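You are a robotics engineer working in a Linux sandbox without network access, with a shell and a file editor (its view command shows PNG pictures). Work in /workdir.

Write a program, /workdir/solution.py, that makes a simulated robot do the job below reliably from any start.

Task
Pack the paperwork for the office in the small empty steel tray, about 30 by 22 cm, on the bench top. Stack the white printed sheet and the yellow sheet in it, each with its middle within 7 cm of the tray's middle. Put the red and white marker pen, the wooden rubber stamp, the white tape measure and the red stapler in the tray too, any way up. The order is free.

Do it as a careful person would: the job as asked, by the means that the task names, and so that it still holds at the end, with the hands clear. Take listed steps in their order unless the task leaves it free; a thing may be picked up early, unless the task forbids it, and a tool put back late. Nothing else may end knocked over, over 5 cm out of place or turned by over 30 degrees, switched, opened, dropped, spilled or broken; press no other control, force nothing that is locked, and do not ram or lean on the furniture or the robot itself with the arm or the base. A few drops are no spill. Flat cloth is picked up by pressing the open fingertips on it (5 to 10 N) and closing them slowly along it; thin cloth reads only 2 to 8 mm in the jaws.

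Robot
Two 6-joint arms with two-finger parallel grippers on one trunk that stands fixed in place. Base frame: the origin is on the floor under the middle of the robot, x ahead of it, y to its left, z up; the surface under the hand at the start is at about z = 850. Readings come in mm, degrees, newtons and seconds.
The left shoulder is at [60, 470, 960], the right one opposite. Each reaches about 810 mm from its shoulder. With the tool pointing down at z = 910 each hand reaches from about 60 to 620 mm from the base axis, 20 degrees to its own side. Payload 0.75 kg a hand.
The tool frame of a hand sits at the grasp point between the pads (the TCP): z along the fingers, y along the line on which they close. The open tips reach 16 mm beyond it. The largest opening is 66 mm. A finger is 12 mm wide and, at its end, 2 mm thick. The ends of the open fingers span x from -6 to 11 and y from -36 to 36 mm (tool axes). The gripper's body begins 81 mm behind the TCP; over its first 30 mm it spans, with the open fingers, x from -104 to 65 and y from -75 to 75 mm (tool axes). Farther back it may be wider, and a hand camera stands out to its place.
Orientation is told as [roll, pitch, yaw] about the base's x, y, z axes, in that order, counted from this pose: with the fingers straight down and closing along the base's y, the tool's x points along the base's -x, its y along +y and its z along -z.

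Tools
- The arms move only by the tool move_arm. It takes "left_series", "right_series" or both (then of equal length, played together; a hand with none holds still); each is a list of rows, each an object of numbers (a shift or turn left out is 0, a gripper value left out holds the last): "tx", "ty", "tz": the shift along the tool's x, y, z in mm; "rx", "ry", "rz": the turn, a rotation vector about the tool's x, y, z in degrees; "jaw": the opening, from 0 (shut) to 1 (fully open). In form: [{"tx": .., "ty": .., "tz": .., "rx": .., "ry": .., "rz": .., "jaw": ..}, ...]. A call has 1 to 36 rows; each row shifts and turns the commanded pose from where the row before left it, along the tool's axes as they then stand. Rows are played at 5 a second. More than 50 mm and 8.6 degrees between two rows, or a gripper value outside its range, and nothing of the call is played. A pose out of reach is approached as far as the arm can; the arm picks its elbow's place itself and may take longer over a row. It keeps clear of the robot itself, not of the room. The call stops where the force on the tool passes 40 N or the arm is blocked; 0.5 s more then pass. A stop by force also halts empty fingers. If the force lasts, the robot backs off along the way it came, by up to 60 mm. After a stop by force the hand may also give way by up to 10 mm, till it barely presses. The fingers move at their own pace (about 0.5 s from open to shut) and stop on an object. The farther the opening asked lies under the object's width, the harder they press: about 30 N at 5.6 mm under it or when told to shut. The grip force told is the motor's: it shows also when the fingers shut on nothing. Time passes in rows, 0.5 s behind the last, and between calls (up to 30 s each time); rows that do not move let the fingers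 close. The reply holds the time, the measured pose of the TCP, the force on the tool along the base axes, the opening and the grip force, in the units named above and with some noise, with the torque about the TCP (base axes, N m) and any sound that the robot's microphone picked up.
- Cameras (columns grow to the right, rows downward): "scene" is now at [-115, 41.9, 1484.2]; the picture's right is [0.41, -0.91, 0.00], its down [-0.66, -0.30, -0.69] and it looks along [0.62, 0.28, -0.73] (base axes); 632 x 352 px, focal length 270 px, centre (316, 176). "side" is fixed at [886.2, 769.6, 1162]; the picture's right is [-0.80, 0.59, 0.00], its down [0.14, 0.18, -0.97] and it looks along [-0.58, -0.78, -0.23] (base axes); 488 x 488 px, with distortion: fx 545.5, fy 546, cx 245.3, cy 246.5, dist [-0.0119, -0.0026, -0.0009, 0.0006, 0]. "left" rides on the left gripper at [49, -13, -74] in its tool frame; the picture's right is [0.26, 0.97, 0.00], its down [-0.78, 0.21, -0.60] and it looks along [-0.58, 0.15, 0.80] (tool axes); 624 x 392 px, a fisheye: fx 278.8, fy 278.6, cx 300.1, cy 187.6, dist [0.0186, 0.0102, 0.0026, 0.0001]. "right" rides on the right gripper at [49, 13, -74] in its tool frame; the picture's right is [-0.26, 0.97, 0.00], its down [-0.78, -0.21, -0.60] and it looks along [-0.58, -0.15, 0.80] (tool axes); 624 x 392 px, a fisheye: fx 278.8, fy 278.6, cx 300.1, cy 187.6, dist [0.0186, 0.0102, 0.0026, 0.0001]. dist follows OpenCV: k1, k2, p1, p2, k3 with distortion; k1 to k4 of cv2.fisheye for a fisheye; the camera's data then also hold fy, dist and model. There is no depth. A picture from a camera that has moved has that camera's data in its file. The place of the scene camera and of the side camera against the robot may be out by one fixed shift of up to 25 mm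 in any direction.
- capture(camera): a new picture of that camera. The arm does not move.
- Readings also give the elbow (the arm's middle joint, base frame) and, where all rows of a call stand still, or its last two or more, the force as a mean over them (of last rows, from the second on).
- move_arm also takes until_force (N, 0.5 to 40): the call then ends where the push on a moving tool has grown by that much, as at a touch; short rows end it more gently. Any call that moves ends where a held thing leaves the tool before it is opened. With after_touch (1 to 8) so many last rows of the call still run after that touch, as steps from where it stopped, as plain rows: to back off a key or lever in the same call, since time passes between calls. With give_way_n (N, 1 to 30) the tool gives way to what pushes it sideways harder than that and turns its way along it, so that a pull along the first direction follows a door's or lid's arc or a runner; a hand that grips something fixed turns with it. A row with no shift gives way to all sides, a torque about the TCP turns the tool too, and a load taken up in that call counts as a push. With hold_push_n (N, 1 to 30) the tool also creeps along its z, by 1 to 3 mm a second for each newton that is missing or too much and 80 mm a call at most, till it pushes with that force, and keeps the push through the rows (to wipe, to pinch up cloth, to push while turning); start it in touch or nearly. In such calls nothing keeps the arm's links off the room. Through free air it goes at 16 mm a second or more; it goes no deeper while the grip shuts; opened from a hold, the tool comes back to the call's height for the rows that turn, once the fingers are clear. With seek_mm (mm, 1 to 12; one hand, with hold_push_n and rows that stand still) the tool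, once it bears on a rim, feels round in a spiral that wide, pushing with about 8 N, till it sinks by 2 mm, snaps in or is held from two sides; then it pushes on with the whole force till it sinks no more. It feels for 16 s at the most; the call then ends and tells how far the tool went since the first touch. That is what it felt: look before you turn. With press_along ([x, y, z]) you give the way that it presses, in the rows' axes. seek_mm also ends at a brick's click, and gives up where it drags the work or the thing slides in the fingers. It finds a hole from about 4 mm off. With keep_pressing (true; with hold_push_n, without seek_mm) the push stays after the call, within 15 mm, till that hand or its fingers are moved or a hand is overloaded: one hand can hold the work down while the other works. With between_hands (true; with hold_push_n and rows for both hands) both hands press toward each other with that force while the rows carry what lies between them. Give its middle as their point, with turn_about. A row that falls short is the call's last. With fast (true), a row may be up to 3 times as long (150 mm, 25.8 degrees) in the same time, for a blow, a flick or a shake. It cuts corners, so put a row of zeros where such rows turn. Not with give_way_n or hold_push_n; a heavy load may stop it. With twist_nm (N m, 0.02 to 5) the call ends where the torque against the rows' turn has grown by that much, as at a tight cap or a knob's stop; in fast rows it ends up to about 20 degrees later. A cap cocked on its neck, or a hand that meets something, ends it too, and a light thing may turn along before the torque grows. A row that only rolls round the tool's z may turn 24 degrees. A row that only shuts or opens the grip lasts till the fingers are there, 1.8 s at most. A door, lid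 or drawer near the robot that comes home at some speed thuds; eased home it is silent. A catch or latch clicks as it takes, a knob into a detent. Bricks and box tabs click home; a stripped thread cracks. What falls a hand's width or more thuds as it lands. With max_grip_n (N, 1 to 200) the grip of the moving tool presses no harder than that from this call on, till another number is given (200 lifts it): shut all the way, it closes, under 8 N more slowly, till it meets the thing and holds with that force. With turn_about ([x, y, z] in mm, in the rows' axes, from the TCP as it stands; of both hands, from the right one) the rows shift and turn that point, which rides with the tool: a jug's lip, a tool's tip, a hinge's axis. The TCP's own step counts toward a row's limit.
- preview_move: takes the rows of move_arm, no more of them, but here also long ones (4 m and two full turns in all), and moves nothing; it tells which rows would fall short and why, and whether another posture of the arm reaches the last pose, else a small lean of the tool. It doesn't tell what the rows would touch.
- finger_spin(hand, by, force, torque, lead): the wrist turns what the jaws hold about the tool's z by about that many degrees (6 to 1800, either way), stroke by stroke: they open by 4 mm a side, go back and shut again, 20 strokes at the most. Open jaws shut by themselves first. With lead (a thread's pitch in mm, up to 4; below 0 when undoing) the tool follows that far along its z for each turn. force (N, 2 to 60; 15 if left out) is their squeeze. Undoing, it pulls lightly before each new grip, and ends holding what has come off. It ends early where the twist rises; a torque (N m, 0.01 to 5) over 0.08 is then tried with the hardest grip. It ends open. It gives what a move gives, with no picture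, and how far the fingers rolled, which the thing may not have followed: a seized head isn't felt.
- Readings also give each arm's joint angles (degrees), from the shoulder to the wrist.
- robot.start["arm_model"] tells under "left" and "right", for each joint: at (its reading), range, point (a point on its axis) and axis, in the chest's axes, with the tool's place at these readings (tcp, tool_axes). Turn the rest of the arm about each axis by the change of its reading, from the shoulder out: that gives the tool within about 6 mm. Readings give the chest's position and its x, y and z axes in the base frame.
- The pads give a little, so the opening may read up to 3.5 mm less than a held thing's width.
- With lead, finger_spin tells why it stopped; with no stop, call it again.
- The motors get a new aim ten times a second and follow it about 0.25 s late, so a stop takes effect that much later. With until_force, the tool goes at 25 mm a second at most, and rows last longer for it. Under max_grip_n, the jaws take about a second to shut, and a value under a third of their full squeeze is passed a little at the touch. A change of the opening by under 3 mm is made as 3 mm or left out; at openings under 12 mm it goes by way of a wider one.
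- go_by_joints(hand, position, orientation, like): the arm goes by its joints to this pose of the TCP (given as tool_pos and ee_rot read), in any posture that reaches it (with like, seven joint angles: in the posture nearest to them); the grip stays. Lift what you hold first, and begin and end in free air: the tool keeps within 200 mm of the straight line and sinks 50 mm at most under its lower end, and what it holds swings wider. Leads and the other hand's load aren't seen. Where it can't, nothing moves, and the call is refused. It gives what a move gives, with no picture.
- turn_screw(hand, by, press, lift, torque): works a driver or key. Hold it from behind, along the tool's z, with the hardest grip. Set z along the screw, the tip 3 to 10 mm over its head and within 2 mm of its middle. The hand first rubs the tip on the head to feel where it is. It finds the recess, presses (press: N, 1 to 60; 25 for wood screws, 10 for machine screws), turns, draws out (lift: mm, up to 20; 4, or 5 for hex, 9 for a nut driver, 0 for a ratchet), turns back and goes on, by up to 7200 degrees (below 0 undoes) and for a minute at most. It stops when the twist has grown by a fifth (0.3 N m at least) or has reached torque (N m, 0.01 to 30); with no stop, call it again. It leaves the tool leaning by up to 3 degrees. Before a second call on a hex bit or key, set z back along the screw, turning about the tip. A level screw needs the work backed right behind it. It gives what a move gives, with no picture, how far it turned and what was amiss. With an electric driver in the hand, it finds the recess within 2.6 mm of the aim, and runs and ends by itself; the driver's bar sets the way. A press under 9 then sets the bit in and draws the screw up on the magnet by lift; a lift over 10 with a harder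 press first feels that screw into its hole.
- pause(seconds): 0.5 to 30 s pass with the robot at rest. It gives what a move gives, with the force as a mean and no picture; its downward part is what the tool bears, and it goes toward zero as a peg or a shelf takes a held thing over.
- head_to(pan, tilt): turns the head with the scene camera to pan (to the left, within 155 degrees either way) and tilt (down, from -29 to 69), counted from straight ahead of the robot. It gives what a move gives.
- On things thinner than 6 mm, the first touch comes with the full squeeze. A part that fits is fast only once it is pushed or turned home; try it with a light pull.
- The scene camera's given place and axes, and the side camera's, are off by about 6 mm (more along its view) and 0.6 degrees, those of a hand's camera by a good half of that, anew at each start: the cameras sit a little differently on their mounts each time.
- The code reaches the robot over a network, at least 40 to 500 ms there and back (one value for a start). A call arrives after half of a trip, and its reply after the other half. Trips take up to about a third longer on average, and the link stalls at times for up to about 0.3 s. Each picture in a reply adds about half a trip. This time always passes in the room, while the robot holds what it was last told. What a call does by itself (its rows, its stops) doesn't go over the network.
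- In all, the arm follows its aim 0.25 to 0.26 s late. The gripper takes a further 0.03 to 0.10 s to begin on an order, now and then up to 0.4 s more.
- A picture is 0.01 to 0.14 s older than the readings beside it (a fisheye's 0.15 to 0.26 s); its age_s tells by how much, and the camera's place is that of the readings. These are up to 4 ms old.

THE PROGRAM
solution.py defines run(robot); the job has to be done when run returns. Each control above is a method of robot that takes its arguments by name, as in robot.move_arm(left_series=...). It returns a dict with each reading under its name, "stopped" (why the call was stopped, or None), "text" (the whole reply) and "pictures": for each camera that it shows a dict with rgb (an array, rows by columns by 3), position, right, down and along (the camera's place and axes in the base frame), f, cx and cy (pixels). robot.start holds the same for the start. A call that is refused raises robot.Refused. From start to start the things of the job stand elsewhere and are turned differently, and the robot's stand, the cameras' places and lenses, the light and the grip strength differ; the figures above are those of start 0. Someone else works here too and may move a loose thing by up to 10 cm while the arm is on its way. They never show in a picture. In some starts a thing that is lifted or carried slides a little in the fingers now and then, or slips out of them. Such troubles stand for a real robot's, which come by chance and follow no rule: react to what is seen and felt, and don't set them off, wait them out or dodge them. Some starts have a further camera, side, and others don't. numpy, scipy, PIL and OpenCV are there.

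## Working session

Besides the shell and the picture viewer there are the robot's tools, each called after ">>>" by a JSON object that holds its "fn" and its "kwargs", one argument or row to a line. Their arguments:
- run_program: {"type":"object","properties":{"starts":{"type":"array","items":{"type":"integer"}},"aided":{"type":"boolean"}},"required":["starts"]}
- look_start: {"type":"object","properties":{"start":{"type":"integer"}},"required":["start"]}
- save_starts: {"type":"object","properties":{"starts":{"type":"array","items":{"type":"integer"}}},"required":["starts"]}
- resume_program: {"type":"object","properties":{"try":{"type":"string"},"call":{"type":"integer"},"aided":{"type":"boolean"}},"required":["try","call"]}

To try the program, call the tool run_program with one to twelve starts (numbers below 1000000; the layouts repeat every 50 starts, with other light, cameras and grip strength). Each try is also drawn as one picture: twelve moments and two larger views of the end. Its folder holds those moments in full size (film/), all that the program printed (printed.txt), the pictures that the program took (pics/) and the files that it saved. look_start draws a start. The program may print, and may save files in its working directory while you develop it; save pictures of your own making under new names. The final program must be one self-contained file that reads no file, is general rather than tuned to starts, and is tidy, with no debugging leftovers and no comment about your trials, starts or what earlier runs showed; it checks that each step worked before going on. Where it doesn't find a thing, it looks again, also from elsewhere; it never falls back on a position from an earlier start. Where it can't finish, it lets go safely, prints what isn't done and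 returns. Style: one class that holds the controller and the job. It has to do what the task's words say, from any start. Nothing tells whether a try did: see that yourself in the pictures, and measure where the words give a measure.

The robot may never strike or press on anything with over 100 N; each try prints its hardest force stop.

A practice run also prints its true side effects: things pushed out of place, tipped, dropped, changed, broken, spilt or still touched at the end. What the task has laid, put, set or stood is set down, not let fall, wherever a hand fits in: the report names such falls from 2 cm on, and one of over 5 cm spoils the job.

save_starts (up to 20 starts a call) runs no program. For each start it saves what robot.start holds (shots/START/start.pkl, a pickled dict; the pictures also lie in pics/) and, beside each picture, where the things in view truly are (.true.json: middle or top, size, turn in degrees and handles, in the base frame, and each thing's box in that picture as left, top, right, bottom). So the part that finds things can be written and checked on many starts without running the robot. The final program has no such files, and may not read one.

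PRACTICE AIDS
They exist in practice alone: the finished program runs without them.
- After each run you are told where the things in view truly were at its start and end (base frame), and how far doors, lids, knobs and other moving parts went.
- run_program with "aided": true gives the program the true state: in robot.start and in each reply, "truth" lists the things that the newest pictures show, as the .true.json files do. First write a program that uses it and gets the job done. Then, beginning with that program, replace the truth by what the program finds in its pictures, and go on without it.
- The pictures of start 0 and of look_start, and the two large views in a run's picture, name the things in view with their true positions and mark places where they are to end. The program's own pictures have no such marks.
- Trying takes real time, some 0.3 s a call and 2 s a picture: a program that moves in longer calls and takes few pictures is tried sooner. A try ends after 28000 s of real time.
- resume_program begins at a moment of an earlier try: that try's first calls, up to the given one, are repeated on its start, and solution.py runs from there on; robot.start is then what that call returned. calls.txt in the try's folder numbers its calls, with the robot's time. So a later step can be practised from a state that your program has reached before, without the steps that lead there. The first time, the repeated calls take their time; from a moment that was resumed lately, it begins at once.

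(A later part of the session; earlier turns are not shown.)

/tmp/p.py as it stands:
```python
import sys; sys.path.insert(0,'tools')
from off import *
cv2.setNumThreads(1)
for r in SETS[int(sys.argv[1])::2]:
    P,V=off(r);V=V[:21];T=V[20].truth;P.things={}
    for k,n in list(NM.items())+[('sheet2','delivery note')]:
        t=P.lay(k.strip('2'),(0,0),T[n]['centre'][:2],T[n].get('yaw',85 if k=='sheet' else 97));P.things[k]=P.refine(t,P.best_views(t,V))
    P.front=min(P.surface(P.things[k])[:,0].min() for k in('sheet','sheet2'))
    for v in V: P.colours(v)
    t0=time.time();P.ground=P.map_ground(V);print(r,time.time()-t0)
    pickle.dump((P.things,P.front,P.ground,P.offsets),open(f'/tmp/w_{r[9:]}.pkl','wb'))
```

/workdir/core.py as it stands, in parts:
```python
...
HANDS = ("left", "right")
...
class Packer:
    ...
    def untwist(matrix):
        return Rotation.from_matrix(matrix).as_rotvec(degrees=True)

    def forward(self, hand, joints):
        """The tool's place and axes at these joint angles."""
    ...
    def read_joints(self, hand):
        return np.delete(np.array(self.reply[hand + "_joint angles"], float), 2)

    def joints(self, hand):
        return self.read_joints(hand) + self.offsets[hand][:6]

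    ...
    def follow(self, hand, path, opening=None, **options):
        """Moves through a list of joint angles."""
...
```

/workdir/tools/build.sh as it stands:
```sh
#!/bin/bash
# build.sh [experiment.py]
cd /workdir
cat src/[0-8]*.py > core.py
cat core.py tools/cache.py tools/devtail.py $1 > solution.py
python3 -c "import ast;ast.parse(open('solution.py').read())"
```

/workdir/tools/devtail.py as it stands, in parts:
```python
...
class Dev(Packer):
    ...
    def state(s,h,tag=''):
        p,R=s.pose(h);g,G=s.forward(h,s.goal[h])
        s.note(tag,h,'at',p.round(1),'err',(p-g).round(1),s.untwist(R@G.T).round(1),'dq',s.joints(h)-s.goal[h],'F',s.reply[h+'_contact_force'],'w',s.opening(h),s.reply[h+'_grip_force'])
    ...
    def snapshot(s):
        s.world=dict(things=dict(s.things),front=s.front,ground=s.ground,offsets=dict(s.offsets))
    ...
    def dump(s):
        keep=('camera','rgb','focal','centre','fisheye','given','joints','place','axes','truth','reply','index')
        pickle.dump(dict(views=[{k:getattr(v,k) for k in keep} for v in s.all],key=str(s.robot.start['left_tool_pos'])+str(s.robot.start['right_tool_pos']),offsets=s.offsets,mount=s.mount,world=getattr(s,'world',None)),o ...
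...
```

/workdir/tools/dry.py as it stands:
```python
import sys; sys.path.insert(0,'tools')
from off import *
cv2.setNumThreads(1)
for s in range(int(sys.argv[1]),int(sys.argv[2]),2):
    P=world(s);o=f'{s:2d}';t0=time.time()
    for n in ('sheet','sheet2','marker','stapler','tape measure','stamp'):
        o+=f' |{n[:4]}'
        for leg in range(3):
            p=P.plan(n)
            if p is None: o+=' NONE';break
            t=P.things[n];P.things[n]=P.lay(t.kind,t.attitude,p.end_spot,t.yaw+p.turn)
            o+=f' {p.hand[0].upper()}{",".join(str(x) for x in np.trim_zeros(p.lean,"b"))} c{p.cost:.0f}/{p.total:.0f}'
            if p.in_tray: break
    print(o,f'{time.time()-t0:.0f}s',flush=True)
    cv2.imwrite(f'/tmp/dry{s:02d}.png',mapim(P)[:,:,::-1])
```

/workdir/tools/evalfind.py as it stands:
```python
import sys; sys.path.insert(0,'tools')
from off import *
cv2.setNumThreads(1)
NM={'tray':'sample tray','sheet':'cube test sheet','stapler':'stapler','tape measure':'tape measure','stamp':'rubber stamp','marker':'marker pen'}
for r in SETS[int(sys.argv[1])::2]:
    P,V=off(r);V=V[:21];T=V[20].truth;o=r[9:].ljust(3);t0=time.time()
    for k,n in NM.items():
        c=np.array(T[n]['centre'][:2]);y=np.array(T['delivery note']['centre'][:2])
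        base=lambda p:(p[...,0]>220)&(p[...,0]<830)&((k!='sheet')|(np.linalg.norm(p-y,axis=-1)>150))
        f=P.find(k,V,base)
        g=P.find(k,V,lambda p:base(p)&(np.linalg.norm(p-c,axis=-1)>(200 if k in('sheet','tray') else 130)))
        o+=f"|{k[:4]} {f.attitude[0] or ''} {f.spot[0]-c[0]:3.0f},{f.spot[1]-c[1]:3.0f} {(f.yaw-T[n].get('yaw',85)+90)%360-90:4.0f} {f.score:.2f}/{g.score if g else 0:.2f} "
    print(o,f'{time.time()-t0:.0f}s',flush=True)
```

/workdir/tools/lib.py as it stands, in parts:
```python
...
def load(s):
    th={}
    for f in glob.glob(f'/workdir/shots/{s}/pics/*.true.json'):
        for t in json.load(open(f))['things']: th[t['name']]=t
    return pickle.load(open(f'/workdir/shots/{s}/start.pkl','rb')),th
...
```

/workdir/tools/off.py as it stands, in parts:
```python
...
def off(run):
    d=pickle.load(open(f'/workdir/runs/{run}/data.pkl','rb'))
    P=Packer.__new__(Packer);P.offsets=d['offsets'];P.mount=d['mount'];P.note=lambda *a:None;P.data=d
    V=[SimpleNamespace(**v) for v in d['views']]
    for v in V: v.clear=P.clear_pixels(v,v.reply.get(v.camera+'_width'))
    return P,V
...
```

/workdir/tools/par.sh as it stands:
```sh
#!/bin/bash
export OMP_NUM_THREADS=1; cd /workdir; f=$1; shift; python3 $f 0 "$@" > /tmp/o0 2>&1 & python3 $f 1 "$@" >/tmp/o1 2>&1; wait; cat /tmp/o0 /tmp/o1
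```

```bash
cd /workdir && tools/par.sh tools/evalfind.py; tools/par.sh /tmp/p.py | tail -3; tools/par.sh tools/dry.py 14
```

```text
0  |tray    2, -5   -1 0.55/0.15 |shee    1, -5   -1 0.90/0.57 |stap   -1, -5   -0 0.80/0.21 |tape    3, -5   -1 0.65/0.38 |stam    0, -3  181 0.88/0.32 |mark    1, -5   -0 0.88/0.17  38s
2  |tray    4, -6   -1 0.54/0.10 |shee    2, -6   -1 0.87/0.59 |stap   -1, -8   -1 0.81/0.19 |tape    7, -8    0 0.61/0.39 |stam    0, -5   -2 0.83/0.28 |mark   -1, -6   -1 0.86/0.24  39s
4  |tray   -2,  1    1 0.54/0.07 |shee   -1, -1    1 0.86/0.59 |stap   -2,  1    2 0.86/0.17 |tape   -4,  2   -1 0.57/0.29 |stam    0, -1    3 0.82/0.24 |mark    0,  0   -0 0.81/0.14  36s
6  |tray   -7, -1    0 0.53/0.13 |shee   -6, -2   -0 0.88/0.58 |stap  -10, -2   -0 0.79/0.24 |tape   -6, -3   -0 0.62/0.33 |stam   -7, -1  180 0.86/0.33 |mark   -6, -1   -1 0.89/0.21  36s
8  |tray   -2,  4    1 0.57/0.08 |shee    0,  3    1 0.89/0.38 |stap   -3,  4    2 0.78/0.26 |tape   -4,  2    1 0.63/0.31 |stam    2,  3   -1 0.86/0.28 |mark   -1,  5   -0 0.85/0.15  35s
10 |tray    2, -4   -1 0.47/0.08 |shee    0, -3   -1 0.81/0.53 |stap   -3, -6    0 0.79/0.29 |tape    2, -6   -1 0.63/0.33 |stam   -3, -2  180 0.82/0.35 |mark   -3, -1   -1 0.87/0.12  34s
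12 |tray   -2,  0   -0 0.54/0.18 |shee   -4, -1   -0 0.87/0.52 |stap   -5, -1   -1 0.79/0.27 |tape   -3,  1    0 0.65/0.42 |stam   -5, -1   -1 0.86/0.37 |mark   -4, -1   -1 0.88/0.23  37s
1  |tray   -4, -4    0 0.52/0.21 |shee   -5, -4   -0 0.88/0.58 |stap   -4, -6    0 0.74/0.22 |tape   -4, -4   -0 0.60/0.38 |stam   -6, -3   -1 0.80/0.31 |mark   -5, -5    0 0.90/0.19  39s
3  |tray   -4,  3    0 0.52/0.16 |shee   -2,  3    0 0.79/0.53 |stap   -2,  4    0 0.79/0.19 |tape   -5,  3    0 0.63/0.32 |stam   -1,  3  183 0.72/0.30 |mark   -1,  4   -0 0.85/0.14  39s
5  |tray    4,  0   -1 0.55/0.06 |shee    2,  0   -1 0.91/0.52 |stap   -2, -3   -0 0.80/0.21 |tape    4, -5   -1 0.43/0.32 |stam    0,  1  178 0.86/0.32 |mark   -1,  0   -1 0.88/0.16  36s
7  |tray   -6,  4    0 0.50/0.10 |shee   -6,  5    0 0.85/0.58 |stap   -6,  8    1 0.80/0.28 |tape   -7,  4    0 0.66/0.33 |stam   -5,  6  182 0.83/0.30 |mark   -7,  5    0 0.83/0.18  35s
9  |tray    4, -4   -1 0.52/0.12 |shee    2, -4   -1 0.89/0.55 |stap    4, -8   -2 0.81/0.26 |tape    4, -6   -0 0.61/0.31 |stam   -2, -3    0 0.78/0.24 |mark    1, -5   -1 0.89/0.17  35s
11 |tray    4, -1  180 0.53/0.18 |shee    2, -4   -1 0.90/0.48 |stap    2, -6   -0 0.75/0.26 |tape    5, -1    0 0.61/0.29 |stam    1, -4   -2 0.88/0.27 |mark    1, -7   -1 0.89/0.17  33s
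13 |tray    4,  0   -1 0.46/0.10 |shee    3, -1   -1 0.85/0.63 |stap    4, -5   -1 0.83/0.24 |tape    5, -2   -1 0.57/0.32 |stam    2,  0   -3 0.81/0.25 |mark    1, -1   -0 0.85/0.16  35s
006_start9 9.366456747055054
006_start11 9.440025568008423
006_start13 10.173715114593506
 0 |shee L-10 c1/1 |shee L c0/0 |mark R35 c1/6 |stap L-35 c1/3 |tape L15 c1/3 |stam L5 c0/2 13s
 2 |shee L15 c1/1 |shee L c0/0 |mark R40 c2/4 |stap R-40 c3/6 |tape L15 c3/4 |stam L40 c2/3 12s
 4 |shee R25 c2/2 |shee L c0/0 |mark R-15 c0/3 |stap R15,-16 c4/7 |tape L-15 c5/7 |stam R-35 c1/3 10s
 6 |shee L25 c3/3 |shee L c0/0 |mark R-20 c0/3 |stap R30 c1/4 |tape L10 c0/2 |stam R-30 c1/3 12s
 8 |shee R35 c3/6 |shee L c0/0 |mark R30 c1/3 |stap R-35 c2/4 |tape L10 c0/2 |stam R-40 c2/4 11s
10 |shee L35 c5/6 |shee L c0/0 |mark R-25 c5/8 |stap R-55 c3/6 |tape L10 c1/3 |stam R-40 c2/4 9s
12 |shee L20 c1/2 |shee L c0/0 |mark R-5 c0/7 L c0/1 |stap R-40 c3/6 |tape L-20,8 c5/6 |stam R-40 c2/4 12s
 1 |shee L10 c0/1 |shee L c0/0 |mark R30 c1/5 |stap R50,0,-10 c5/8 |tape L5 c0/2 |stam R-35 c1/5 11s
 3 |shee L25 c2/3 |shee L c0/0 |mark R25 c1/3 |stap R35 c1/5 |tape L c0/2 |stam R-35 c1/4 11s
 5 |shee L-35 c5/6 |shee L c0/0 |mark R-25 c1/5 |stap R-40 c2/5 |tape L-55,-8,-20 c12/14 |stam R-40 c2/4 10s
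 7 |shee L25 c2/3 |shee L c0/0 |mark R25 c1/3 |stap R35 c1/4 |tape L c0/2 |stam R-30 c1/3 10s
 9 |shee L25 c3/4 |shee L c0/0 |mark R-20 c0/4 |stap L-60 c7/10 |tape L-10 c0/2 |stam R-20 c0/3 11s
11 |shee R20 c1/3 |shee L c0/0 |mark R-10 c0/3 |stap R-35 c1/4 |tape L30 c4/6 |stam R-5 c0/4 10s
13 |shee R-15 c1/1 |shee L c0/0 |mark R c0/2 |stap R-45 c3/5 |tape L5 c0/2 |stam R-20 c0/2 9s
```

View /workdir/runs/008_start4/film.png

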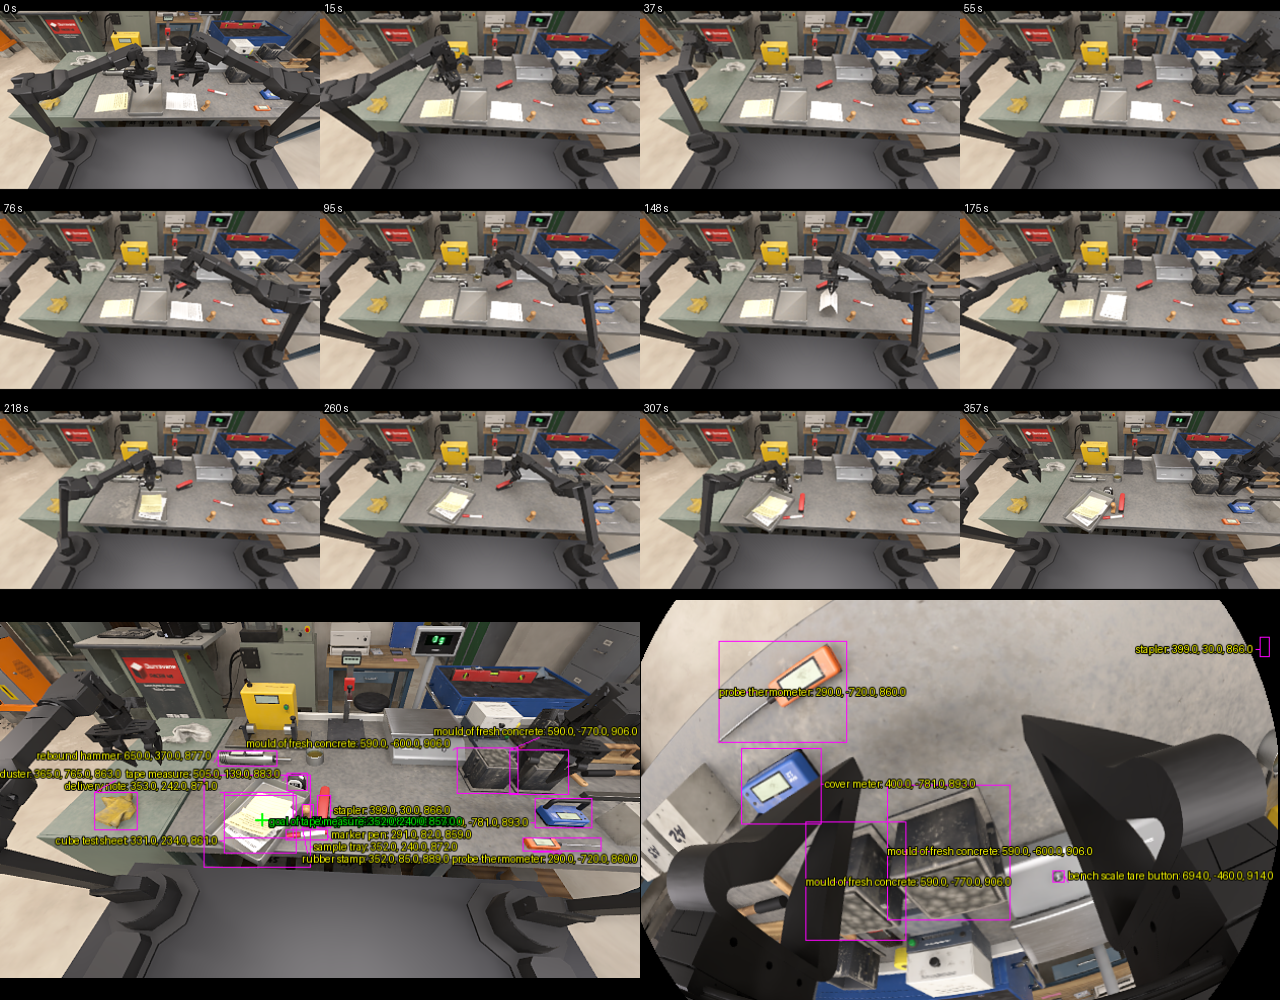

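```bash
cd /workdir && sed -E 's/\[ +/[/g; s/ +/ /g' runs/008_start5/log.txt | grep -A24 "PLAN tape" | head -44 | cut -c1-260; echo; sed -E 's/\[ +/[/g; s/ +/ /g' runs/008_start1/log.txt | grep -A12 "PLAN stapler" | head -24 | cut -c1-260
```

```text
[147 316s v52] PLAN tape measure left [-55 -8 -20] 11.49 13.14 True [528.35 219.35] 345.38
[150 330s v53] confirm tape measure [753. 215.] yaw 25 att 0 score 0.63 | truth d [4. -2.] z 883.0 yaw 28.0 tilt 1 shift [2. 2.]
[153 335s v53] at grasp left at [749.8 217.2 907.4] err [-0.4 1.5 -1.5] [0.2 0.3 0.2] dq [-0.07 0.02 0.06 0.16 0.28 -0.2 ] F [-5.7, 3.7, 4.7] w 65.8 0.1
[155 340s v53] held True left at [749.6 215.6 905.2] err [-0.6 -0.1 -3.6] [0.3 0.2 -0.2] dq [0.03 0.12 0.36 -0.24 -0.22 -0. ] F [-11.0, 5.9, 4.6] w 33.2 28.5
[157 342s v54] lifted True left at [745.8 222.5 920.7] err [-1.5 2.7 -33.1] [1.5 2.4 0.1] dq [-0.09 2.15 0.91 -0.5 -0.22 0.24] F [12.4, -3.5, -14.1] w 33.0 27.8
 !! call 159 move_arm {'stopped': 'stopped in row 2 (left hand): the force on the tool passed its limit at 40 N (the readings are from after the stop); the commanded pose is now the measured one'}
[159 344s v55] carried False left at [743.3 221.8 921.3] err [0. 0. 0.] [0. 0. 0.] dq [0. 0. 0. 0. 0. 0.] F [-28.7, 14.9, -1.8] w 33.0 27.6
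[170 367s v60] spot tape measure [750. 222.] yaw 2 att 0 score 0.53 | truth d [2. -4.] z 883.0 yaw 5.0 tilt 1
[170 367s v60] PLAN tape measure left [-55 0 0] 4.57 6.21 True [430.37 221.26] 357.38
[172 380s v61] confirm tape measure [752. 222.] yaw 6 att 0 score 0.69 | truth d [4. -4.] z 883.0 yaw 5.0 tilt 1 shift [2. 0.]
[175 386s v61] at grasp left at [749. 221.9 893.9] err [-0.3 -0.1 -4. ] [0.3 0.7 -0. ] dq [-0. 0.63 -0.83 0.8 0.64 -0.98] F [-14.5, 8.2, 4.1] w 65.8 0.0
[177 389s v61] held True left at [749.6 221.1 893.2] err [0.3 -0.8 -4.7] [0. 0.2 -0.2] dq [-0. 0.53 -0.23 0.1 -0.26 -0.08] F [10.4, -5.8, 3.4] w 31.8 27.9
 !! call 179 move_arm {'stopped': 'stopped in row 5 (left hand): the force on the tool passed its limit at 40 N (the readings are from after the stop); the commanded pose is now the measured one'}
[179 392s v62] lifted False left at [746.2 223.1 896.2] err [0. 0. 0.] [0. 0. 0.] dq [0. 0. 0. 0. 0. 0.] F [1.4, -0.5, 1.1] w 31.5 28.3
[180 392s v63] carried False left at [746.2 223.1 896.2] err [0. 0. 0.] [0. 0. 0.] dq [0. 0. 0. 0. 0. 0.] F [1.4, -0.5, 1.1] w 31.5 28.3
[191 415s v68] spot tape measure [746. 224.] yaw 1 att 0 score 0.55 | truth d [2. -4.] z 883.0 yaw 4.0 tilt 1
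[191 415s v68] PLAN tape measure left [-55 0 0] 4.43 5.87 True [528.35 219.35] 357.38
[193 429s v69] confirm tape measure [746. 224.] yaw 183 att 0 score 0.60 | truth d [2. -4.] z 883.0 yaw 4.0 tilt 1 shift [0. 0.]
[196 435s v69] at grasp left at [742.9 225.3 905.6] err [-0.4 1.2 -3.4] [0.5 0.7 0. ] dq [-0.05 0.37 -0.44 0.68 0.67 -0.98] F [-22.0, 11.5, 4.2] w 65.5 0.1
[198 438s v69] held True left at [744. 223.3 905.8] err [0.7 -0.8 -3.1] [0. 0.1 0. ] dq [0.05 0.57 -0.54 -0.02 0.07 0.02] F [-2.1, 0.2, 3.8] w 31.5 27.8
[200 440s v70] lifted True left at [743.5 225.2 923. ] err [0.2 1. -30.9] [1.6 2.5 0.6] dq [0.13 3.42 -2.03 0.03 1.71 -0.38] F [11.6, -5.5, -14.9] w 31.5 28.5
 !! call 202 move_arm {'stopped': 'stopped in row 2 (left hand): the force on the tool passed its limit at 40 N (the readings are from after the stop); the commanded pose is now the measured one'}
[202 442s v71] carried False left at [740.2 225.1 917.5] err [0. 0. 0.] [0. 0. 0.] dq [0. 0. 0. 0. 0. 0.] F [-27.0, 13.6, -2.6] w 31.5 28.6
[213 465s v76] spot tape measure [739. 229.] yaw 0 att 0 score 0.55 | truth d [2. -3.] z 883.0 yaw 2.0 tilt 1
[213 465s v76] PLAN tape measure left [-50 0 0] 4.5 5.79 True [528.35 219.35] 358.88
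[215 479s v77] confirm tape measure [741. 229.] yaw 5 att 0 score 0.65 | truth d [4. -3.] z 883.0 yaw 2.0 tilt 1 shift [2. 0.]
[218 485s v77] at grasp left at [738.7 229.5 907.4] err [-0.1 0.4 -1.7] [0.3 0.4 0.2] dq [0.05 0.54 -0.91 0.16 0.9 -0.37] F [2.4, -1.7, 4.7] w 65.5 0.0
[220 489s v77] held True left at [738.3 228.8 905. ] err [-0.5 -0.3 -4.1] [0.4 0.5 -0.1] dq [0.05 0.54 -0.51 0.26 0.5 -0.57] F [-19.8, 10.6, 0.6] w 32.0 28.2
[222 492s v78] lifted True left at [734.6 230.3 911.5] err [-2.2 1.1 -42.6] [1.7 3.6 0.5] dq [0.14 3.84 -1.04 -0.1 1.35 0.09] F [24.9, -11.5, -14.7] w 32.0 28.3
 !! call 224 move_arm {'stopped': 'stopped in row 2 (left hand): the force on the tool passed its limit at 40 N (the readings are from after the stop); the commanded pose is now the measured one'}
[224 494s v79] carried False left at [733.3 231. 914.8] err [0. 0. 0.] [0. 0. 0.] dq [0. 0. 0. 0. 0. 0.] F [-30.1, 14.6, -3.3] w 31.8 27.7
[235 515s v84] spot tape measure [734. 234.] yaw 354 att 0 score 0.58 | truth d [2. -4.] z 883.0 yaw -2.0 tilt 1
[235 515s v84] PLAN stamp right [40 0 0] 1.78 4.11 True [483.63 80.19] 250.47
[238 532s v85] confirm stamp [336. -261.] yaw 108 att 0 score 0.86 | truth d [-2. 1.] z 889.0 yaw -70.0 tilt 0 shift [-1. 0.]
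[241 538s v85] at grasp right at [341.9 -260.9 913.6] err [0.8 0.1 1.4] [-0.2 -0.4 -0.2] dq [0.03 -0.23 -0.1 -0.14 -0.04 0.33] F [3.8, 0.9, 6.1] w 60.8 0.0
[243 541s v85] held True right at [340.8 -261.1 911.3] err [-0.3 -0.1 -0.9] [-0.1 -0.1 -0.1] dq [0.03 -0.03 0.2 -0.04 -0.24 0.13] F [6.0, 2.3, 6.5] w 29.2 27.8
[245 544s v86] lifted True right at [342.9 -259.9 941.3] err [0.8 1.1 -0.9] [-0.5 0.4 0.1] dq [0.19 0.67 -0.72 -0.11 0.58 0.42] F [-1.3, -0.9, -10.2] w 29.2 28.2
[247 550s v87] carried True right at [485.9 75.3 943.6] err [4. -0. -1.6] [-0.5 -0.4 -0.3] dq [-0.07 1.05 -1.83 -1.02 0.77 0.65] F [-19.6, -24.0, -2.3] w 28.8 27.1
[251 554s v89] down True right at [481.2 75.7 915.4] err [-0.7 0.3 0.2] [-0.2 0.2 0.2] dq [0.03 0.23 -0.59 -0.1 0.7 0.08] F [11.4, 12.4, -3.1] w 28.8 27.0
[255 560s v90] confirm stamp [486. 79.] yaw 357 att 0 score 0.85 | truth d [3. -1.] z 889.0 yaw 178.0 tilt 0 shift [2. -1.]

[128 237s v46] PLAN stapler right [50 0 -10] 5.11 7.34 True [318.29 213.36] 13.88
 !! call 129 move_arm {'stopped': 'stopped in row 3 (right hand): the force on the tool passed its limit at 40 N (the readings are from after the stop); the commanded pose is now the measured one'}
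[130 241s v47] confirm stapler [582. -41.] yaw 262 att 0 score 0.00 | truth d [-25. -26.] z 866.0 yaw -90.0 tilt 0 shift [-19. -19.]
 !! call 131 move_arm {'stopped': 'stopped in row 3 (right hand): the force on the tool passed its limit at 40 N (the readings are from after the stop); the commanded pose is now the measured one'}
[136 251s v50] spot stapler [601. -25.] yaw 269 att 0 score 0.81 | truth d [-6. -10.] z 866.0 yaw -90.0 tilt 0
[136 251s v50] PLAN stapler right [50 0 -10] 5.04 7.27 True [318.29 213.36] 14.63
[139 264s v51] confirm stapler [603. -26.] yaw 270 att 0 score 0.83 | truth d [-4. -11.] z 866.0 yaw -90.0 tilt 0 shift [2. -1.]
[142 268s v51] at grasp right at [603.4 -57.4 888.4] err [1.3 -1.1 -0.7] [-0.1 0. -0.1] dq [-0.12 0.24 -0.37 -0.17 0.12 0.19] F [8.2, 3.8, 4.2] w 63.0 0.1
[144 272s v51] held True right at [602.5 -58.1 883.3] err [0.5 -1.8 -5.9] [-0.3 0.2 -0.1] dq [-0.12 0.34 0.33 0.03 -0.28 -0.31] F [4.1, 1.4, 3.4] w 33.9 32.9
[146 273s v52] lifted True right at [598.6 -60. 899.9] err [-1. -4.7 -19.2] [-1.1 2. -0. ] dq [-0.34 1.54 -0.02 -0.38 0.77 0.43] F [-4.1, -1.9, -11.5] w 33.9 32.1
[148 277s v53] carried True right at [337.2 176.9 917. ] err [12.5 -6.7 -5.2] [-1.3 -1.1 -1.1] dq [-0.83 0.09 0.14 -2.13 -0. 0.88] F [-15.0, -30.1, -2.5] w 33.9 31.3
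[152 280s v55] down True right at [323.4 187.3 904.4] err [-1.2 3.6 12.3] [1.4 0.2 -0.3] dq [0.17 -0.66 -0.38 0.68 -0.24 0.25] F [9.0, 9.3, 9.4] w 33.9 31.3
[156 286s v56] confirm stapler [319. 219.] yaw 280 att 0 score 0.78 | truth d [-4. -8.] z 866.0 yaw -81.0 tilt 0 shift [1. 6.]
[156 286s v56] PLAN tape measure left [0 0 0] 0.0 1.08 True [473.35 266.35] 316.88
[159 297s v57] confirm tape measure [548. 366.] yaw 42 att 0 score 0.75 | truth d [-4. -4.] z 883.0 yaw 42.0 tilt 1 shift [-1. -1.]
[162 301s v57] at grasp left at [550.3 367.3 900.1] err [0.6 -0.6 2.1] [0.2 -0.1 0. ] dq [0.15 0. -0.42 -0.26 0.39 0.23] F [2.9, 0.0, 5.1] w 65.5 0.0
[164 305s v57] held True left at [548.9 367.2 896.2] err [-0.8 -0.7 -1.8] [0.2 0.1 0. ] dq [0.15 0.1 0.18 -0.16 -0.11 0.23] F [-8.8, 2.8, 1.9] w 31.5 32.0
[166 306s v58] lifted True left at [550.7 367.2 923.3] err [0. -1.7 -4.7] [0.4 0.7 0. ] dq [0.29 0.85 -0.55 -0.26 0.46 0.37] F [0.3, -1.1, -11.4] w 31.5 31.8
```

```bash
cd /workdir && cat > /tmp/a.py <<'E'
import sys; sys.path.insert(0,'tools')
from off import *
np.set_printoptions(precision=2,suppress=True,linewidth=200)
def jac(P,h,q):
    p,R=P.forward(h,q);J=[]
    for k in range(6):
        p2,R2=P.forward(h,q+np.eye(6)[k]*1e-3);J.append(np.r_[(p2-p)/1000/np.radians(1e-3),P.untwist(R2@R.T)/1e-3])
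    return np.array(J)
for r,idx in (('008_start5',[53,54,55,62,70,71,78,79,86,87]),('008_start1',[51,52,53,58,59])):
    P,V=off(r)
    for i in idx:
        v=V[i];h=v.camera;q=np.delete(v.reply[h+'_joint angles'],2)
        W=np.r_[v.reply[h+'_contact_force'],v.reply[h+'_wrist_torque']]
        print(i,h,q,'creep',v.joints-q,'tau',jac(P,h,q)@W)
print(v.reply.keys())
E
python3 /tmp/a.py; sed -n 150,162p runs/008_start5/calls.txt | cut -c1-200; cat tools/lib.py | head -30
```

```text
53 left [ 25.2  55.7  31.7 -32.7  47.2  53.6] creep [0. 0. 0. 0. 0. 0.] tau [-3.58  1.78  4.52  0.03  4.75  0.08]
54 left [ 25.2  58.9  39.5 -37.4  36.8  58.3] creep [0. 0. 0. 0. 0. 0.] tau [-1.42 -2.59  0.03 -0.19  1.33  0.05]
55 left [ 25.6  59.1  35.  -35.7  44.4  56.4] creep [0. 0. 0. 0. 0. 0.] tau [-0.34  9.23  3.87  0.82 -0.66  0.05]
62 left [ 26.1  62.2  35.1 -41.6  42.2  55.7] creep [0. 0. 0. 0. 0. 0.] tau [ 1.2  -3.04 -3.08 -0.17 -1.75  0.19]
70 left [ 25.5  57.4  42.2 -41.1  38.2  54.3] creep [0. 0. 0. 0. 0. 0.] tau [ 0.32 -2.51 -1.2  -0.24 -0.04 -0.05]
71 left [ 25.2  57.5  37.4 -34.6  43.4  45.4] creep [0. 0. 0. 0. 0. 0.] tau [ 1.23  9.86  4.19  0.98 -0.68 -0.05]
78 left [ 25.1  58.5  37.3 -32.9  45.5  46.8] creep [0. 0. 0. 0. 0. 0.] tau [-2.48  0.7   3.25 -0.09  3.29 -0.05]
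79 left [ 24.2  57.5  36.5 -26.3  47.5  37.3] creep [0. 0. 0. 0. 0. 0.] tau [ 1.93  9.07  1.84  0.86 -2.59  0.02]
86 right [28.6 27.6 89.1 13.6 98.6 26.7] creep [0. 0. 0. 0. 0. 0.] tau [-0.58 -2.29 -2.57  0.36  0.03 -0.02]
87 right [ 28.7  26.1  85.6  13.8 104.   28.4] creep [0. 0. 0. 0. 0. 0.] tau [ 0.02  3.2   1.69 -0.62 -1.32 -0.03]
51 right [ 26.8  53.6  38.3  47.8  58.8 113.5] creep [0. 0. 0. 0. 0. 0.] tau [ 4.89  2.08  5.58 -0.38  5.93  0.01]
52 right [ 26.3  57.4  43.5  51.   53.8 104.9] creep [0. 0. 0. 0. 0. 0.] tau [-0.54 -2.4  -1.91  0.53 -0.51 -0.05]
53 right [ 26.4  55.8  42.8  48.7  56.2 109.3] creep [0. 0. 0. 0. 0. 0.] tau [ 0.4   7.73  5.03 -1.51  1.02 -0.01]
58 left [12.1 32.9 73.3 -1.2 73.1 53.4] creep [0. 0. 0. 0. 0. 0.] tau [-0.48 -0.23  2.19 -0.29  1.97 -0.01]
59 left [12.1 32.3 69.  -1.3 78.6 53.4] creep [0. 0. 0. 0. 0. 0.] tau [ 0.51  5.3   2.78  0.2  -0.54  0.01]
dict_keys(['stopped', 't', 'left_tool_pos', 'left_ee_rot', 'left_contact_force', 'left_wrist_torque', 'left_width', 'left_grip_force', 'left_joint angles', 'left_elbow', 'right_tool_pos', 'right_ee_rot', 'right_contact_force', 'right_wrist_torque', 'right_width', 'right_grip_force', 'right_joint angles', 'right_elbow', "left joints allow a turn about the tool's z of", 'chest position', 'chest axes', 'head pan, tilt', 'stops so far'])
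150 330.0 s capture
151 331.4 s move_arm
152 333.4 s move_arm
153 335.4 s move_arm
154 338.1 s move_arm
155 339.6 s move_arm
156 340.0 s capture
157 342.4 s move_arm
158 342.8 s capture
159 344.2 s move_arm
160 344.7 s capture
161 345.3 s capture
162 347.6 s move_arm
import json,glob,pickle,cv2,numpy as np
from scipy.spatial.transform import Rotation as Rot
from scipy.optimize import least_squares
np.set_printoptions(precision=1,suppress=True,linewidth=160)
def load(s):
    th={}
    for f in glob.glob(f'/workdir/shots/{s}/pics/*.true.json'):
        for t in json.load(open(f))['things']: th[t['name']]=t
    return pickle.load(open(f'/workdir/shots/{s}/start.pkl','rb')),th
def loadpic(path):
    p=json.load(open(path[:-4]+'.json')); p['rgb']=cv2.imread(path)[:,:,::-1].copy(); return p
class Cam:
    def __init__(s,p):
        s.rgb=p['rgb'];s.pos=np.array(p['position'],float)
        R=np.array([p['right'],p['down'],p['along']],float).T
        s.R=Rot.from_matrix(R).as_matrix()
        s.f=np.array([p['f'],p.get('fy',p['f'])]);s.c=np.array([p['cx'],p['cy']]);s.model=p.get('model');s.k=p.get('dist')
    def proj(s,P,R=None,pos=None):
        R=s.R if R is None else R; pos=s.pos if pos is None else pos
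        q=(np.asarray(P,float)-pos)@R
        if s.model=='fisheye':
            r=np.hypot(q[...,0],q[...,1])+1e-9;t=np.arctan2(r,q[...,2]);k=s.k;t2=t*t
            d=t*(1+t2*(k[0]+t2*(k[1]+t2*(k[2]+t2*k[3]))))
            return q[...,:2]*(d/r)[...,None]*s.f+s.c
        return q[...,:2]/q[...,2:]*s.f+s.c
    def top(s,x0,x1,y0,y1,z=850,res=1.0):
        X,Y=np.meshgrid(np.arange(x1,x0,-res),np.arange(y1,y0,-res),indexing='ij')
        uv=s.proj(np.stack([X,Y,np.full_like(X,z)],-1)).astype(np.float32)
        return cv2.remap(s.rgb,uv[...,0],uv[...,1],cv2.INTER_CUBIC)
def mont(ims,cols,path='/workdir/view/m.png',rgb=True):
```

```bash
cd /workdir && cat > tools/mkres.py <<'E'
"""mkres.py RUN -> tools/res.py: literal with the world of that run, for resume_program"""
import sys,pickle,zlib,base64
d=pickle.load(open(f'/workdir/runs/{sys.argv[1]}/data.pkl','rb'))
w=dict(d['world'],mount=d['mount'])
if len(sys.argv)>2: w['things']=[t for n,t in d['history'] if n<=int(sys.argv[2])][-1]
open('/workdir/tools/res.py','w').write(f'''
import zlib,base64
RES=pickle.loads(zlib.decompress(base64.b64decode({base64.b64encode(zlib.compress(pickle.dumps(w)))!r})))
def run(robot):
    robot.start.setdefault('pictures',{{}})
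    for h in HANDS: robot.start['pictures'].setdefault(h,dict(position=np.zeros(3),right=[1,0,0],down=[0,1,0],along=[0,0,1]))
    d=Dev(robot);vars(d).update(RES);d.snapshot()
    for h in HANDS: d.goal[h]=d.joints(h)
    try: experiment(d)
    finally: d.dump()
''')
E
python3 tools/mkres.py 008_start5
cat > /tmp/e.py <<'E'
def experiment(d):
    h='left'
    def mv(dq,tag,n=4):
        q=d.goal[h]+np.array(dq,float)
        ok=d.follow(h,np.linspace(d.goal[h],q,n+1)[1:]);d.state(h,f'{tag} {ok} q {d.read_joints(h)} T {d.reply[h+"_wrist_torque"]}')
    def wait():
        d.reply=d.robot.pause(seconds=1.5);d.state(h,'wait')
    d.lead[h][1]=1
    for i in range(5): mv([0,-2,0,0,0,0],'sh');wait()
    for i in range(4): mv([0,0,2,0,0,0],'el')
    mv([0,-4,0,0,0,0],'sh');wait()
    for i in range(3): mv([0,-3,3,0,0,0],'both')
    mv([0,-6,0,0,0,0],'sh');wait()
E
tools/build.sh "tools/res.py /tmp/e.py"
```

```text
(no output)
```

>>> {"fn": "resume_program", "kwargs": {
  "try": "008_start5",
  "call": 155
}}

```text
start 5: the program ran to its end; ended at 380 s after 21 calls; force stops 2, the hardest at 40 N; side effects: sample tray was pushed out of place; tape measure is still touched; picture: runs/009_start5/film.png
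truly, at the start (base frame, mm): cube test sheet middle [410.0, -90.0, 850.0], its own corners [[493.0, 8.0, 850.0], [345.0, 21.0, 850.0], [327.0, -188.0, 850.0], [475.0, -201.0, 850.0]], 100% lying open; sample tray middle [440.0, 150.0, 872.0], turned 0.0 degrees; delivery note middle [410.0, 390.0, 850.0], its own corners [[471.0, 503.0, 850.0], [324.0, 485.0, 850.0], [349.0, 277.0, 850.0], [496.0, 295.0, 850.0]], 100% lying open; marker pen middle [581.0, -308.0, 859.0], turned 13.0 degrees; rubber stamp middle [338.0, -262.0, 889.0], turned -70.0 degrees; stapler middle [678.0, -137.0, 866.0], turned -172.0 degrees; tape measure middle [749.0, 217.0, 883.0], turned 28.0 degrees; stapler arm middle [677.0, -137.0, 891.0], turned to -0.0 degrees (shut 0.0, open 9.0)
truly, at the end (base frame, mm): cube test sheet middle [432.0, 312.0, 861.0], its own corners [[518.0, 222.0, 872.0], [542.0, 368.0, 870.0], [347.0, 404.0, 865.0], [317.0, 259.0, 861.0]], 99% lying open; sample tray middle [417.0, 307.0, 872.0], turned -11.0 degrees; delivery note middle [417.0, 311.0, 871.0], its own corners [[503.0, 230.0, 908.0], [514.0, 378.0, 907.0], [323.0, 391.0, 866.0], [315.0, 243.0, 862.0]], 93% lying open; marker pen middle [341.0, 137.0, 859.0], turned 74.0 degrees; rubber stamp middle [338.0, -262.0, 889.0], turned -70.0 degrees; stapler middle [423.0, 125.0, 866.0], turned -138.0 degrees; tape measure middle [709.0, 236.0, 987.0], turned 10.0 degrees; rebound hammer plunger middle [699.0, 268.0, 875.0], slid to -0.0 (shut 0.0, open 60.0); mould oil pot middle [730.0, 130.0, 872.0], turned -90.0 degrees; ultrasonic pulse tester sliding probe middle [870.0, 245.0, 914.0], slid to 0.0 (shut 0.0, open 46.0); rebound hammer middle [700.0, 420.0, 877.0], turned -90.0 degrees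; ultrasonic pulse tester pulse button middle [941.0, 275.0, 985.0], slid to -0.0 (shut 0.0, open 4.0); probe thermometer middle [340.0, -670.0, 860.0], turned -90.0 degrees; cover meter middle [450.0, -731.0, 893.0], turned -90.0 degrees; stapler arm middle [422.0, 124.0, 891.0], turned to -0.0 degrees (shut 0.0, open 9.0); mould of fresh concrete middle [640.0, -550.0, 906.0], turned -90.0 degrees
truly, parts that move: stapler arm turns from 0 (shut) to 9 (open) degrees: -0 at the start, -0 to -0 on the way, -0 at the end; bench scale tare button slides from 0 (shut) to 2 (open) mm: -0 at the start, -0 to -0 on the way, -0 at the end; rebound hammer plunger slides from 0 (shut) to 60 (open) mm: -0 at the start, -0 to 3.6 on the way, -0 at the end; ultrasonic pulse tester sliding probe slides from 0 (shut) to 46 (open) mm: 0 at the start, 0 to 0 on the way, 0 at the end; ultrasonic pulse tester power switch turns from 0 (shut) to 60 (open) degrees: 0 at the start, 0 to 0 on the way, 0 at the end; ultrasonic pulse tester pulse button slides from 0 (shut) to 4 (open) mm: -0 at the start, -0 to -0 on the way, -0 at the end; cube height gauge jaw slides from 0 (shut) to 80 (open) mm: 0.3 at the start, 0.3 to 0.3 on the way, 0.3 at the end; tag printer lid turns from 0 (shut) to 85 (open) degrees: -0 at the start, -0 to -0 on the way, -0 at the end
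```

```bash
cd /workdir && ls runs | tail -1; sed -E 's/\[ +/[/g; s/ +/ /g' runs/009*/log.txt | cut -c1-260 | sed -E 's/err \[[^]]*\] \[[^]]*\]//'
```

```text
009_start5
[1 341s v-1] sh True q [25.2 58.7 40. -37.5 36.5 58.3] T [0.15, -0.08, -0.02] left at [749. 215.5 904.6]  dq [0. 1.8 0.5 -0.1 -0.3 0. ] F [27.1, -15.3, -7.5] w 33.0 28.0
[2 344s v-1] wait left at [748.9 215.3 904.5]  dq [0. 1.8 0.5 0. -0.3 0. ] F [27.6, -14.6, -7.0] w 33.0 27.5
 !! call 3 move_arm {'stopped': 'stopped in row 4 (left hand): the force on the tool passed its limit at 40 N (the readings are from after the stop); the commanded pose is now the measured one'}
[3 346s v-1] sh False q [25.2 58.6 40. -37.2 36.5 58.3] T [0.16, -0.1, 0.07] left at [748.8 215. 905.5]  dq [0. 0. 0. 0. 0. 0.] F [4.0, -2.3, -0.3] w 33.0 28.2
[4 348s v-1] wait left at [748.8 215. 905.5]  dq [0. 0. 0. 0. 0. -0.1] F [2.7, -2.3, -0.6] w 33.0 27.5
[5 350s v-1] sh True q [25.2 58.5 40.1 -37.1 37. 58.3] T [0.07, 0.28, 0.18] left at [747.9 216.3 904.9]  dq [0. 1.9 0.1 0.1 0.5 0. ] F [22.5, -11.5, -8.9] w 33.0 27.6
[6 352s v-1] wait left at [748. 216. 905.1]  dq [0. 1.9 0.1 0.1 0.4 0.1] F [32.3, -16.7, -9.1] w 33.0 27.6
 !! call 7 move_arm {'stopped': 'stopped in row 3 (left hand): the force on the tool passed its limit at 40 N (the readings are from after the stop); the commanded pose is now the measured one'}
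[7 354s v-1] sh False q [25.2 58.4 40.3 -37. 36.7 58. ] T [0.2, -0.12, 0.07] left at [747.8 215.6 905.1]  dq [0. 0. 0. 0. 0. 0.] F [3.9, -2.0, 0.8] w 33.0 27.2
[8 356s v-1] wait left at [747.8 215.6 905.1]  dq [0. 0. 0. 0. 0. -0.1] F [4.3, -1.9, -0.7] w 33.0 27.6
[9 358s v-1] sh True q [25.2 58.3 40.3 -36.8 36.9 57.8] T [-0.1, -0.3, -0.25] left at [747.4 215.8 905.8]  dq [0. 1.9 0. 0.2 0.2 -0.2] F [21.9, -10.8, -10.8] w 33.0 27.8
[10 360s v-1] wait left at [747.4 215.8 905.8]  dq [0. 1.9 0. 0.2 0.2 -0.2] F [22.6, -9.2, -11.7] w 33.0 26.9
[11 362s v-1] el True q [25.2 56.6 43.5 -37.6 36.1 58.5] T [0.17, 0.03, 0.15] left at [742.2 218.1 905.1]  dq [0. 0.2 1.2 -0.6 -0.6 0.5] F [28.9, -15.0, -4.1] w 33.0 27.5
[12 363s v-1] el True q [25.3 55.8 44.8 -37.7 36. 58.4] T [0.19, 0.09, 0.29] left at [739.2 218.2 905.5]  dq [0.1 -0.6 0.5 -0.7 -0.7 0.4] F [28.2, -14.0, 0.7] w 33.0 27.4
[13 365s v-1] el True q [25.4 54.9 46.3 -37.7 35.7 57.8] T [0.02, -0.52, -0.21] left at [735.8 217.8 905.9]  dq [0.2 -1.5 0. -0.7 -1. -0.2] F [23.7, -13.2, 3.5] w 32.8 25.9
[14 367s v-1] el True q [25.6 54. 47.8 -37.9 36. 58. ] T [0.06, -0.22, 0.07] left at [731.2 218.2 905.4]  dq [0.4 -2.4 -0.5 -0.9 -0.7 0. ] F [23.5, -13.7, 10.0] w 32.5 26.7
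[15 368s v-1] sh True q [25.7 53.3 48.8 -37. 36.3 58.4] T [0.01, 0.03, 0.13] left at [727.2 217.9 904.8]  dq [0.5 0.9 0.5 0. -0.4 0.4] F [23.0, -13.2, -4.9] w 32.5 26.2
[16 371s v-1] wait left at [727.1 217.7 904.7]  dq [0.5 0.9 0.5 0.1 -0.4 0.4] F [15.5, -9.6, -6.3] w 32.5 25.9
[17 372s v-1] both True q [26. 51.1 52. -36.9 36.2 58.7] T [0.1, -0.05, 0.08] left at [718.2 217.8 907.8]  dq [0.8 1.7 0.7 0.1 -0.5 0.7] F [31.2, -19.5, -8.7] w 32.5 26.0
[18 374s v-1] both True q [26.1 47.6 55.6 -36.9 36.1 59.1] T [-0.09, 0.19, 0.18] left at [709.3 220.7 923.5]  dq [0.9 1.2 1.3 0.1 -0.6 1.1] F [30.0, -19.8, -7.5] w 32.0 24.6
[19 376s v-1] both True q [26.1 44.9 58. -36.6 36.1 59. ] T [-0.21, -0.13, -0.05] left at [703. 223.4 937.5]  dq [0.9 1.5 0.7 0.4 -0.6 1. ] F [28.3, -18.2, -8.0] w 32.0 24.4
[20 378s v-1] sh True q [25.3 38.9 58.1 -37.2 36.7 58.3] T [-0.17, -0.12, -0.11] left at [704.6 235.5 1008. ]  dq [0.1 1.5 0.8 -0.2 0. 0.3] F [19.5, -8.7, -5.3] w 32.0 24.8
[21 380s v-1] wait left at [704.6 235.5 1008. ]  dq [0.1 1.5 0.8 -0.2 0. 0.3] F [19.3, -10.2, -6.1] w 32.0 24.8
```

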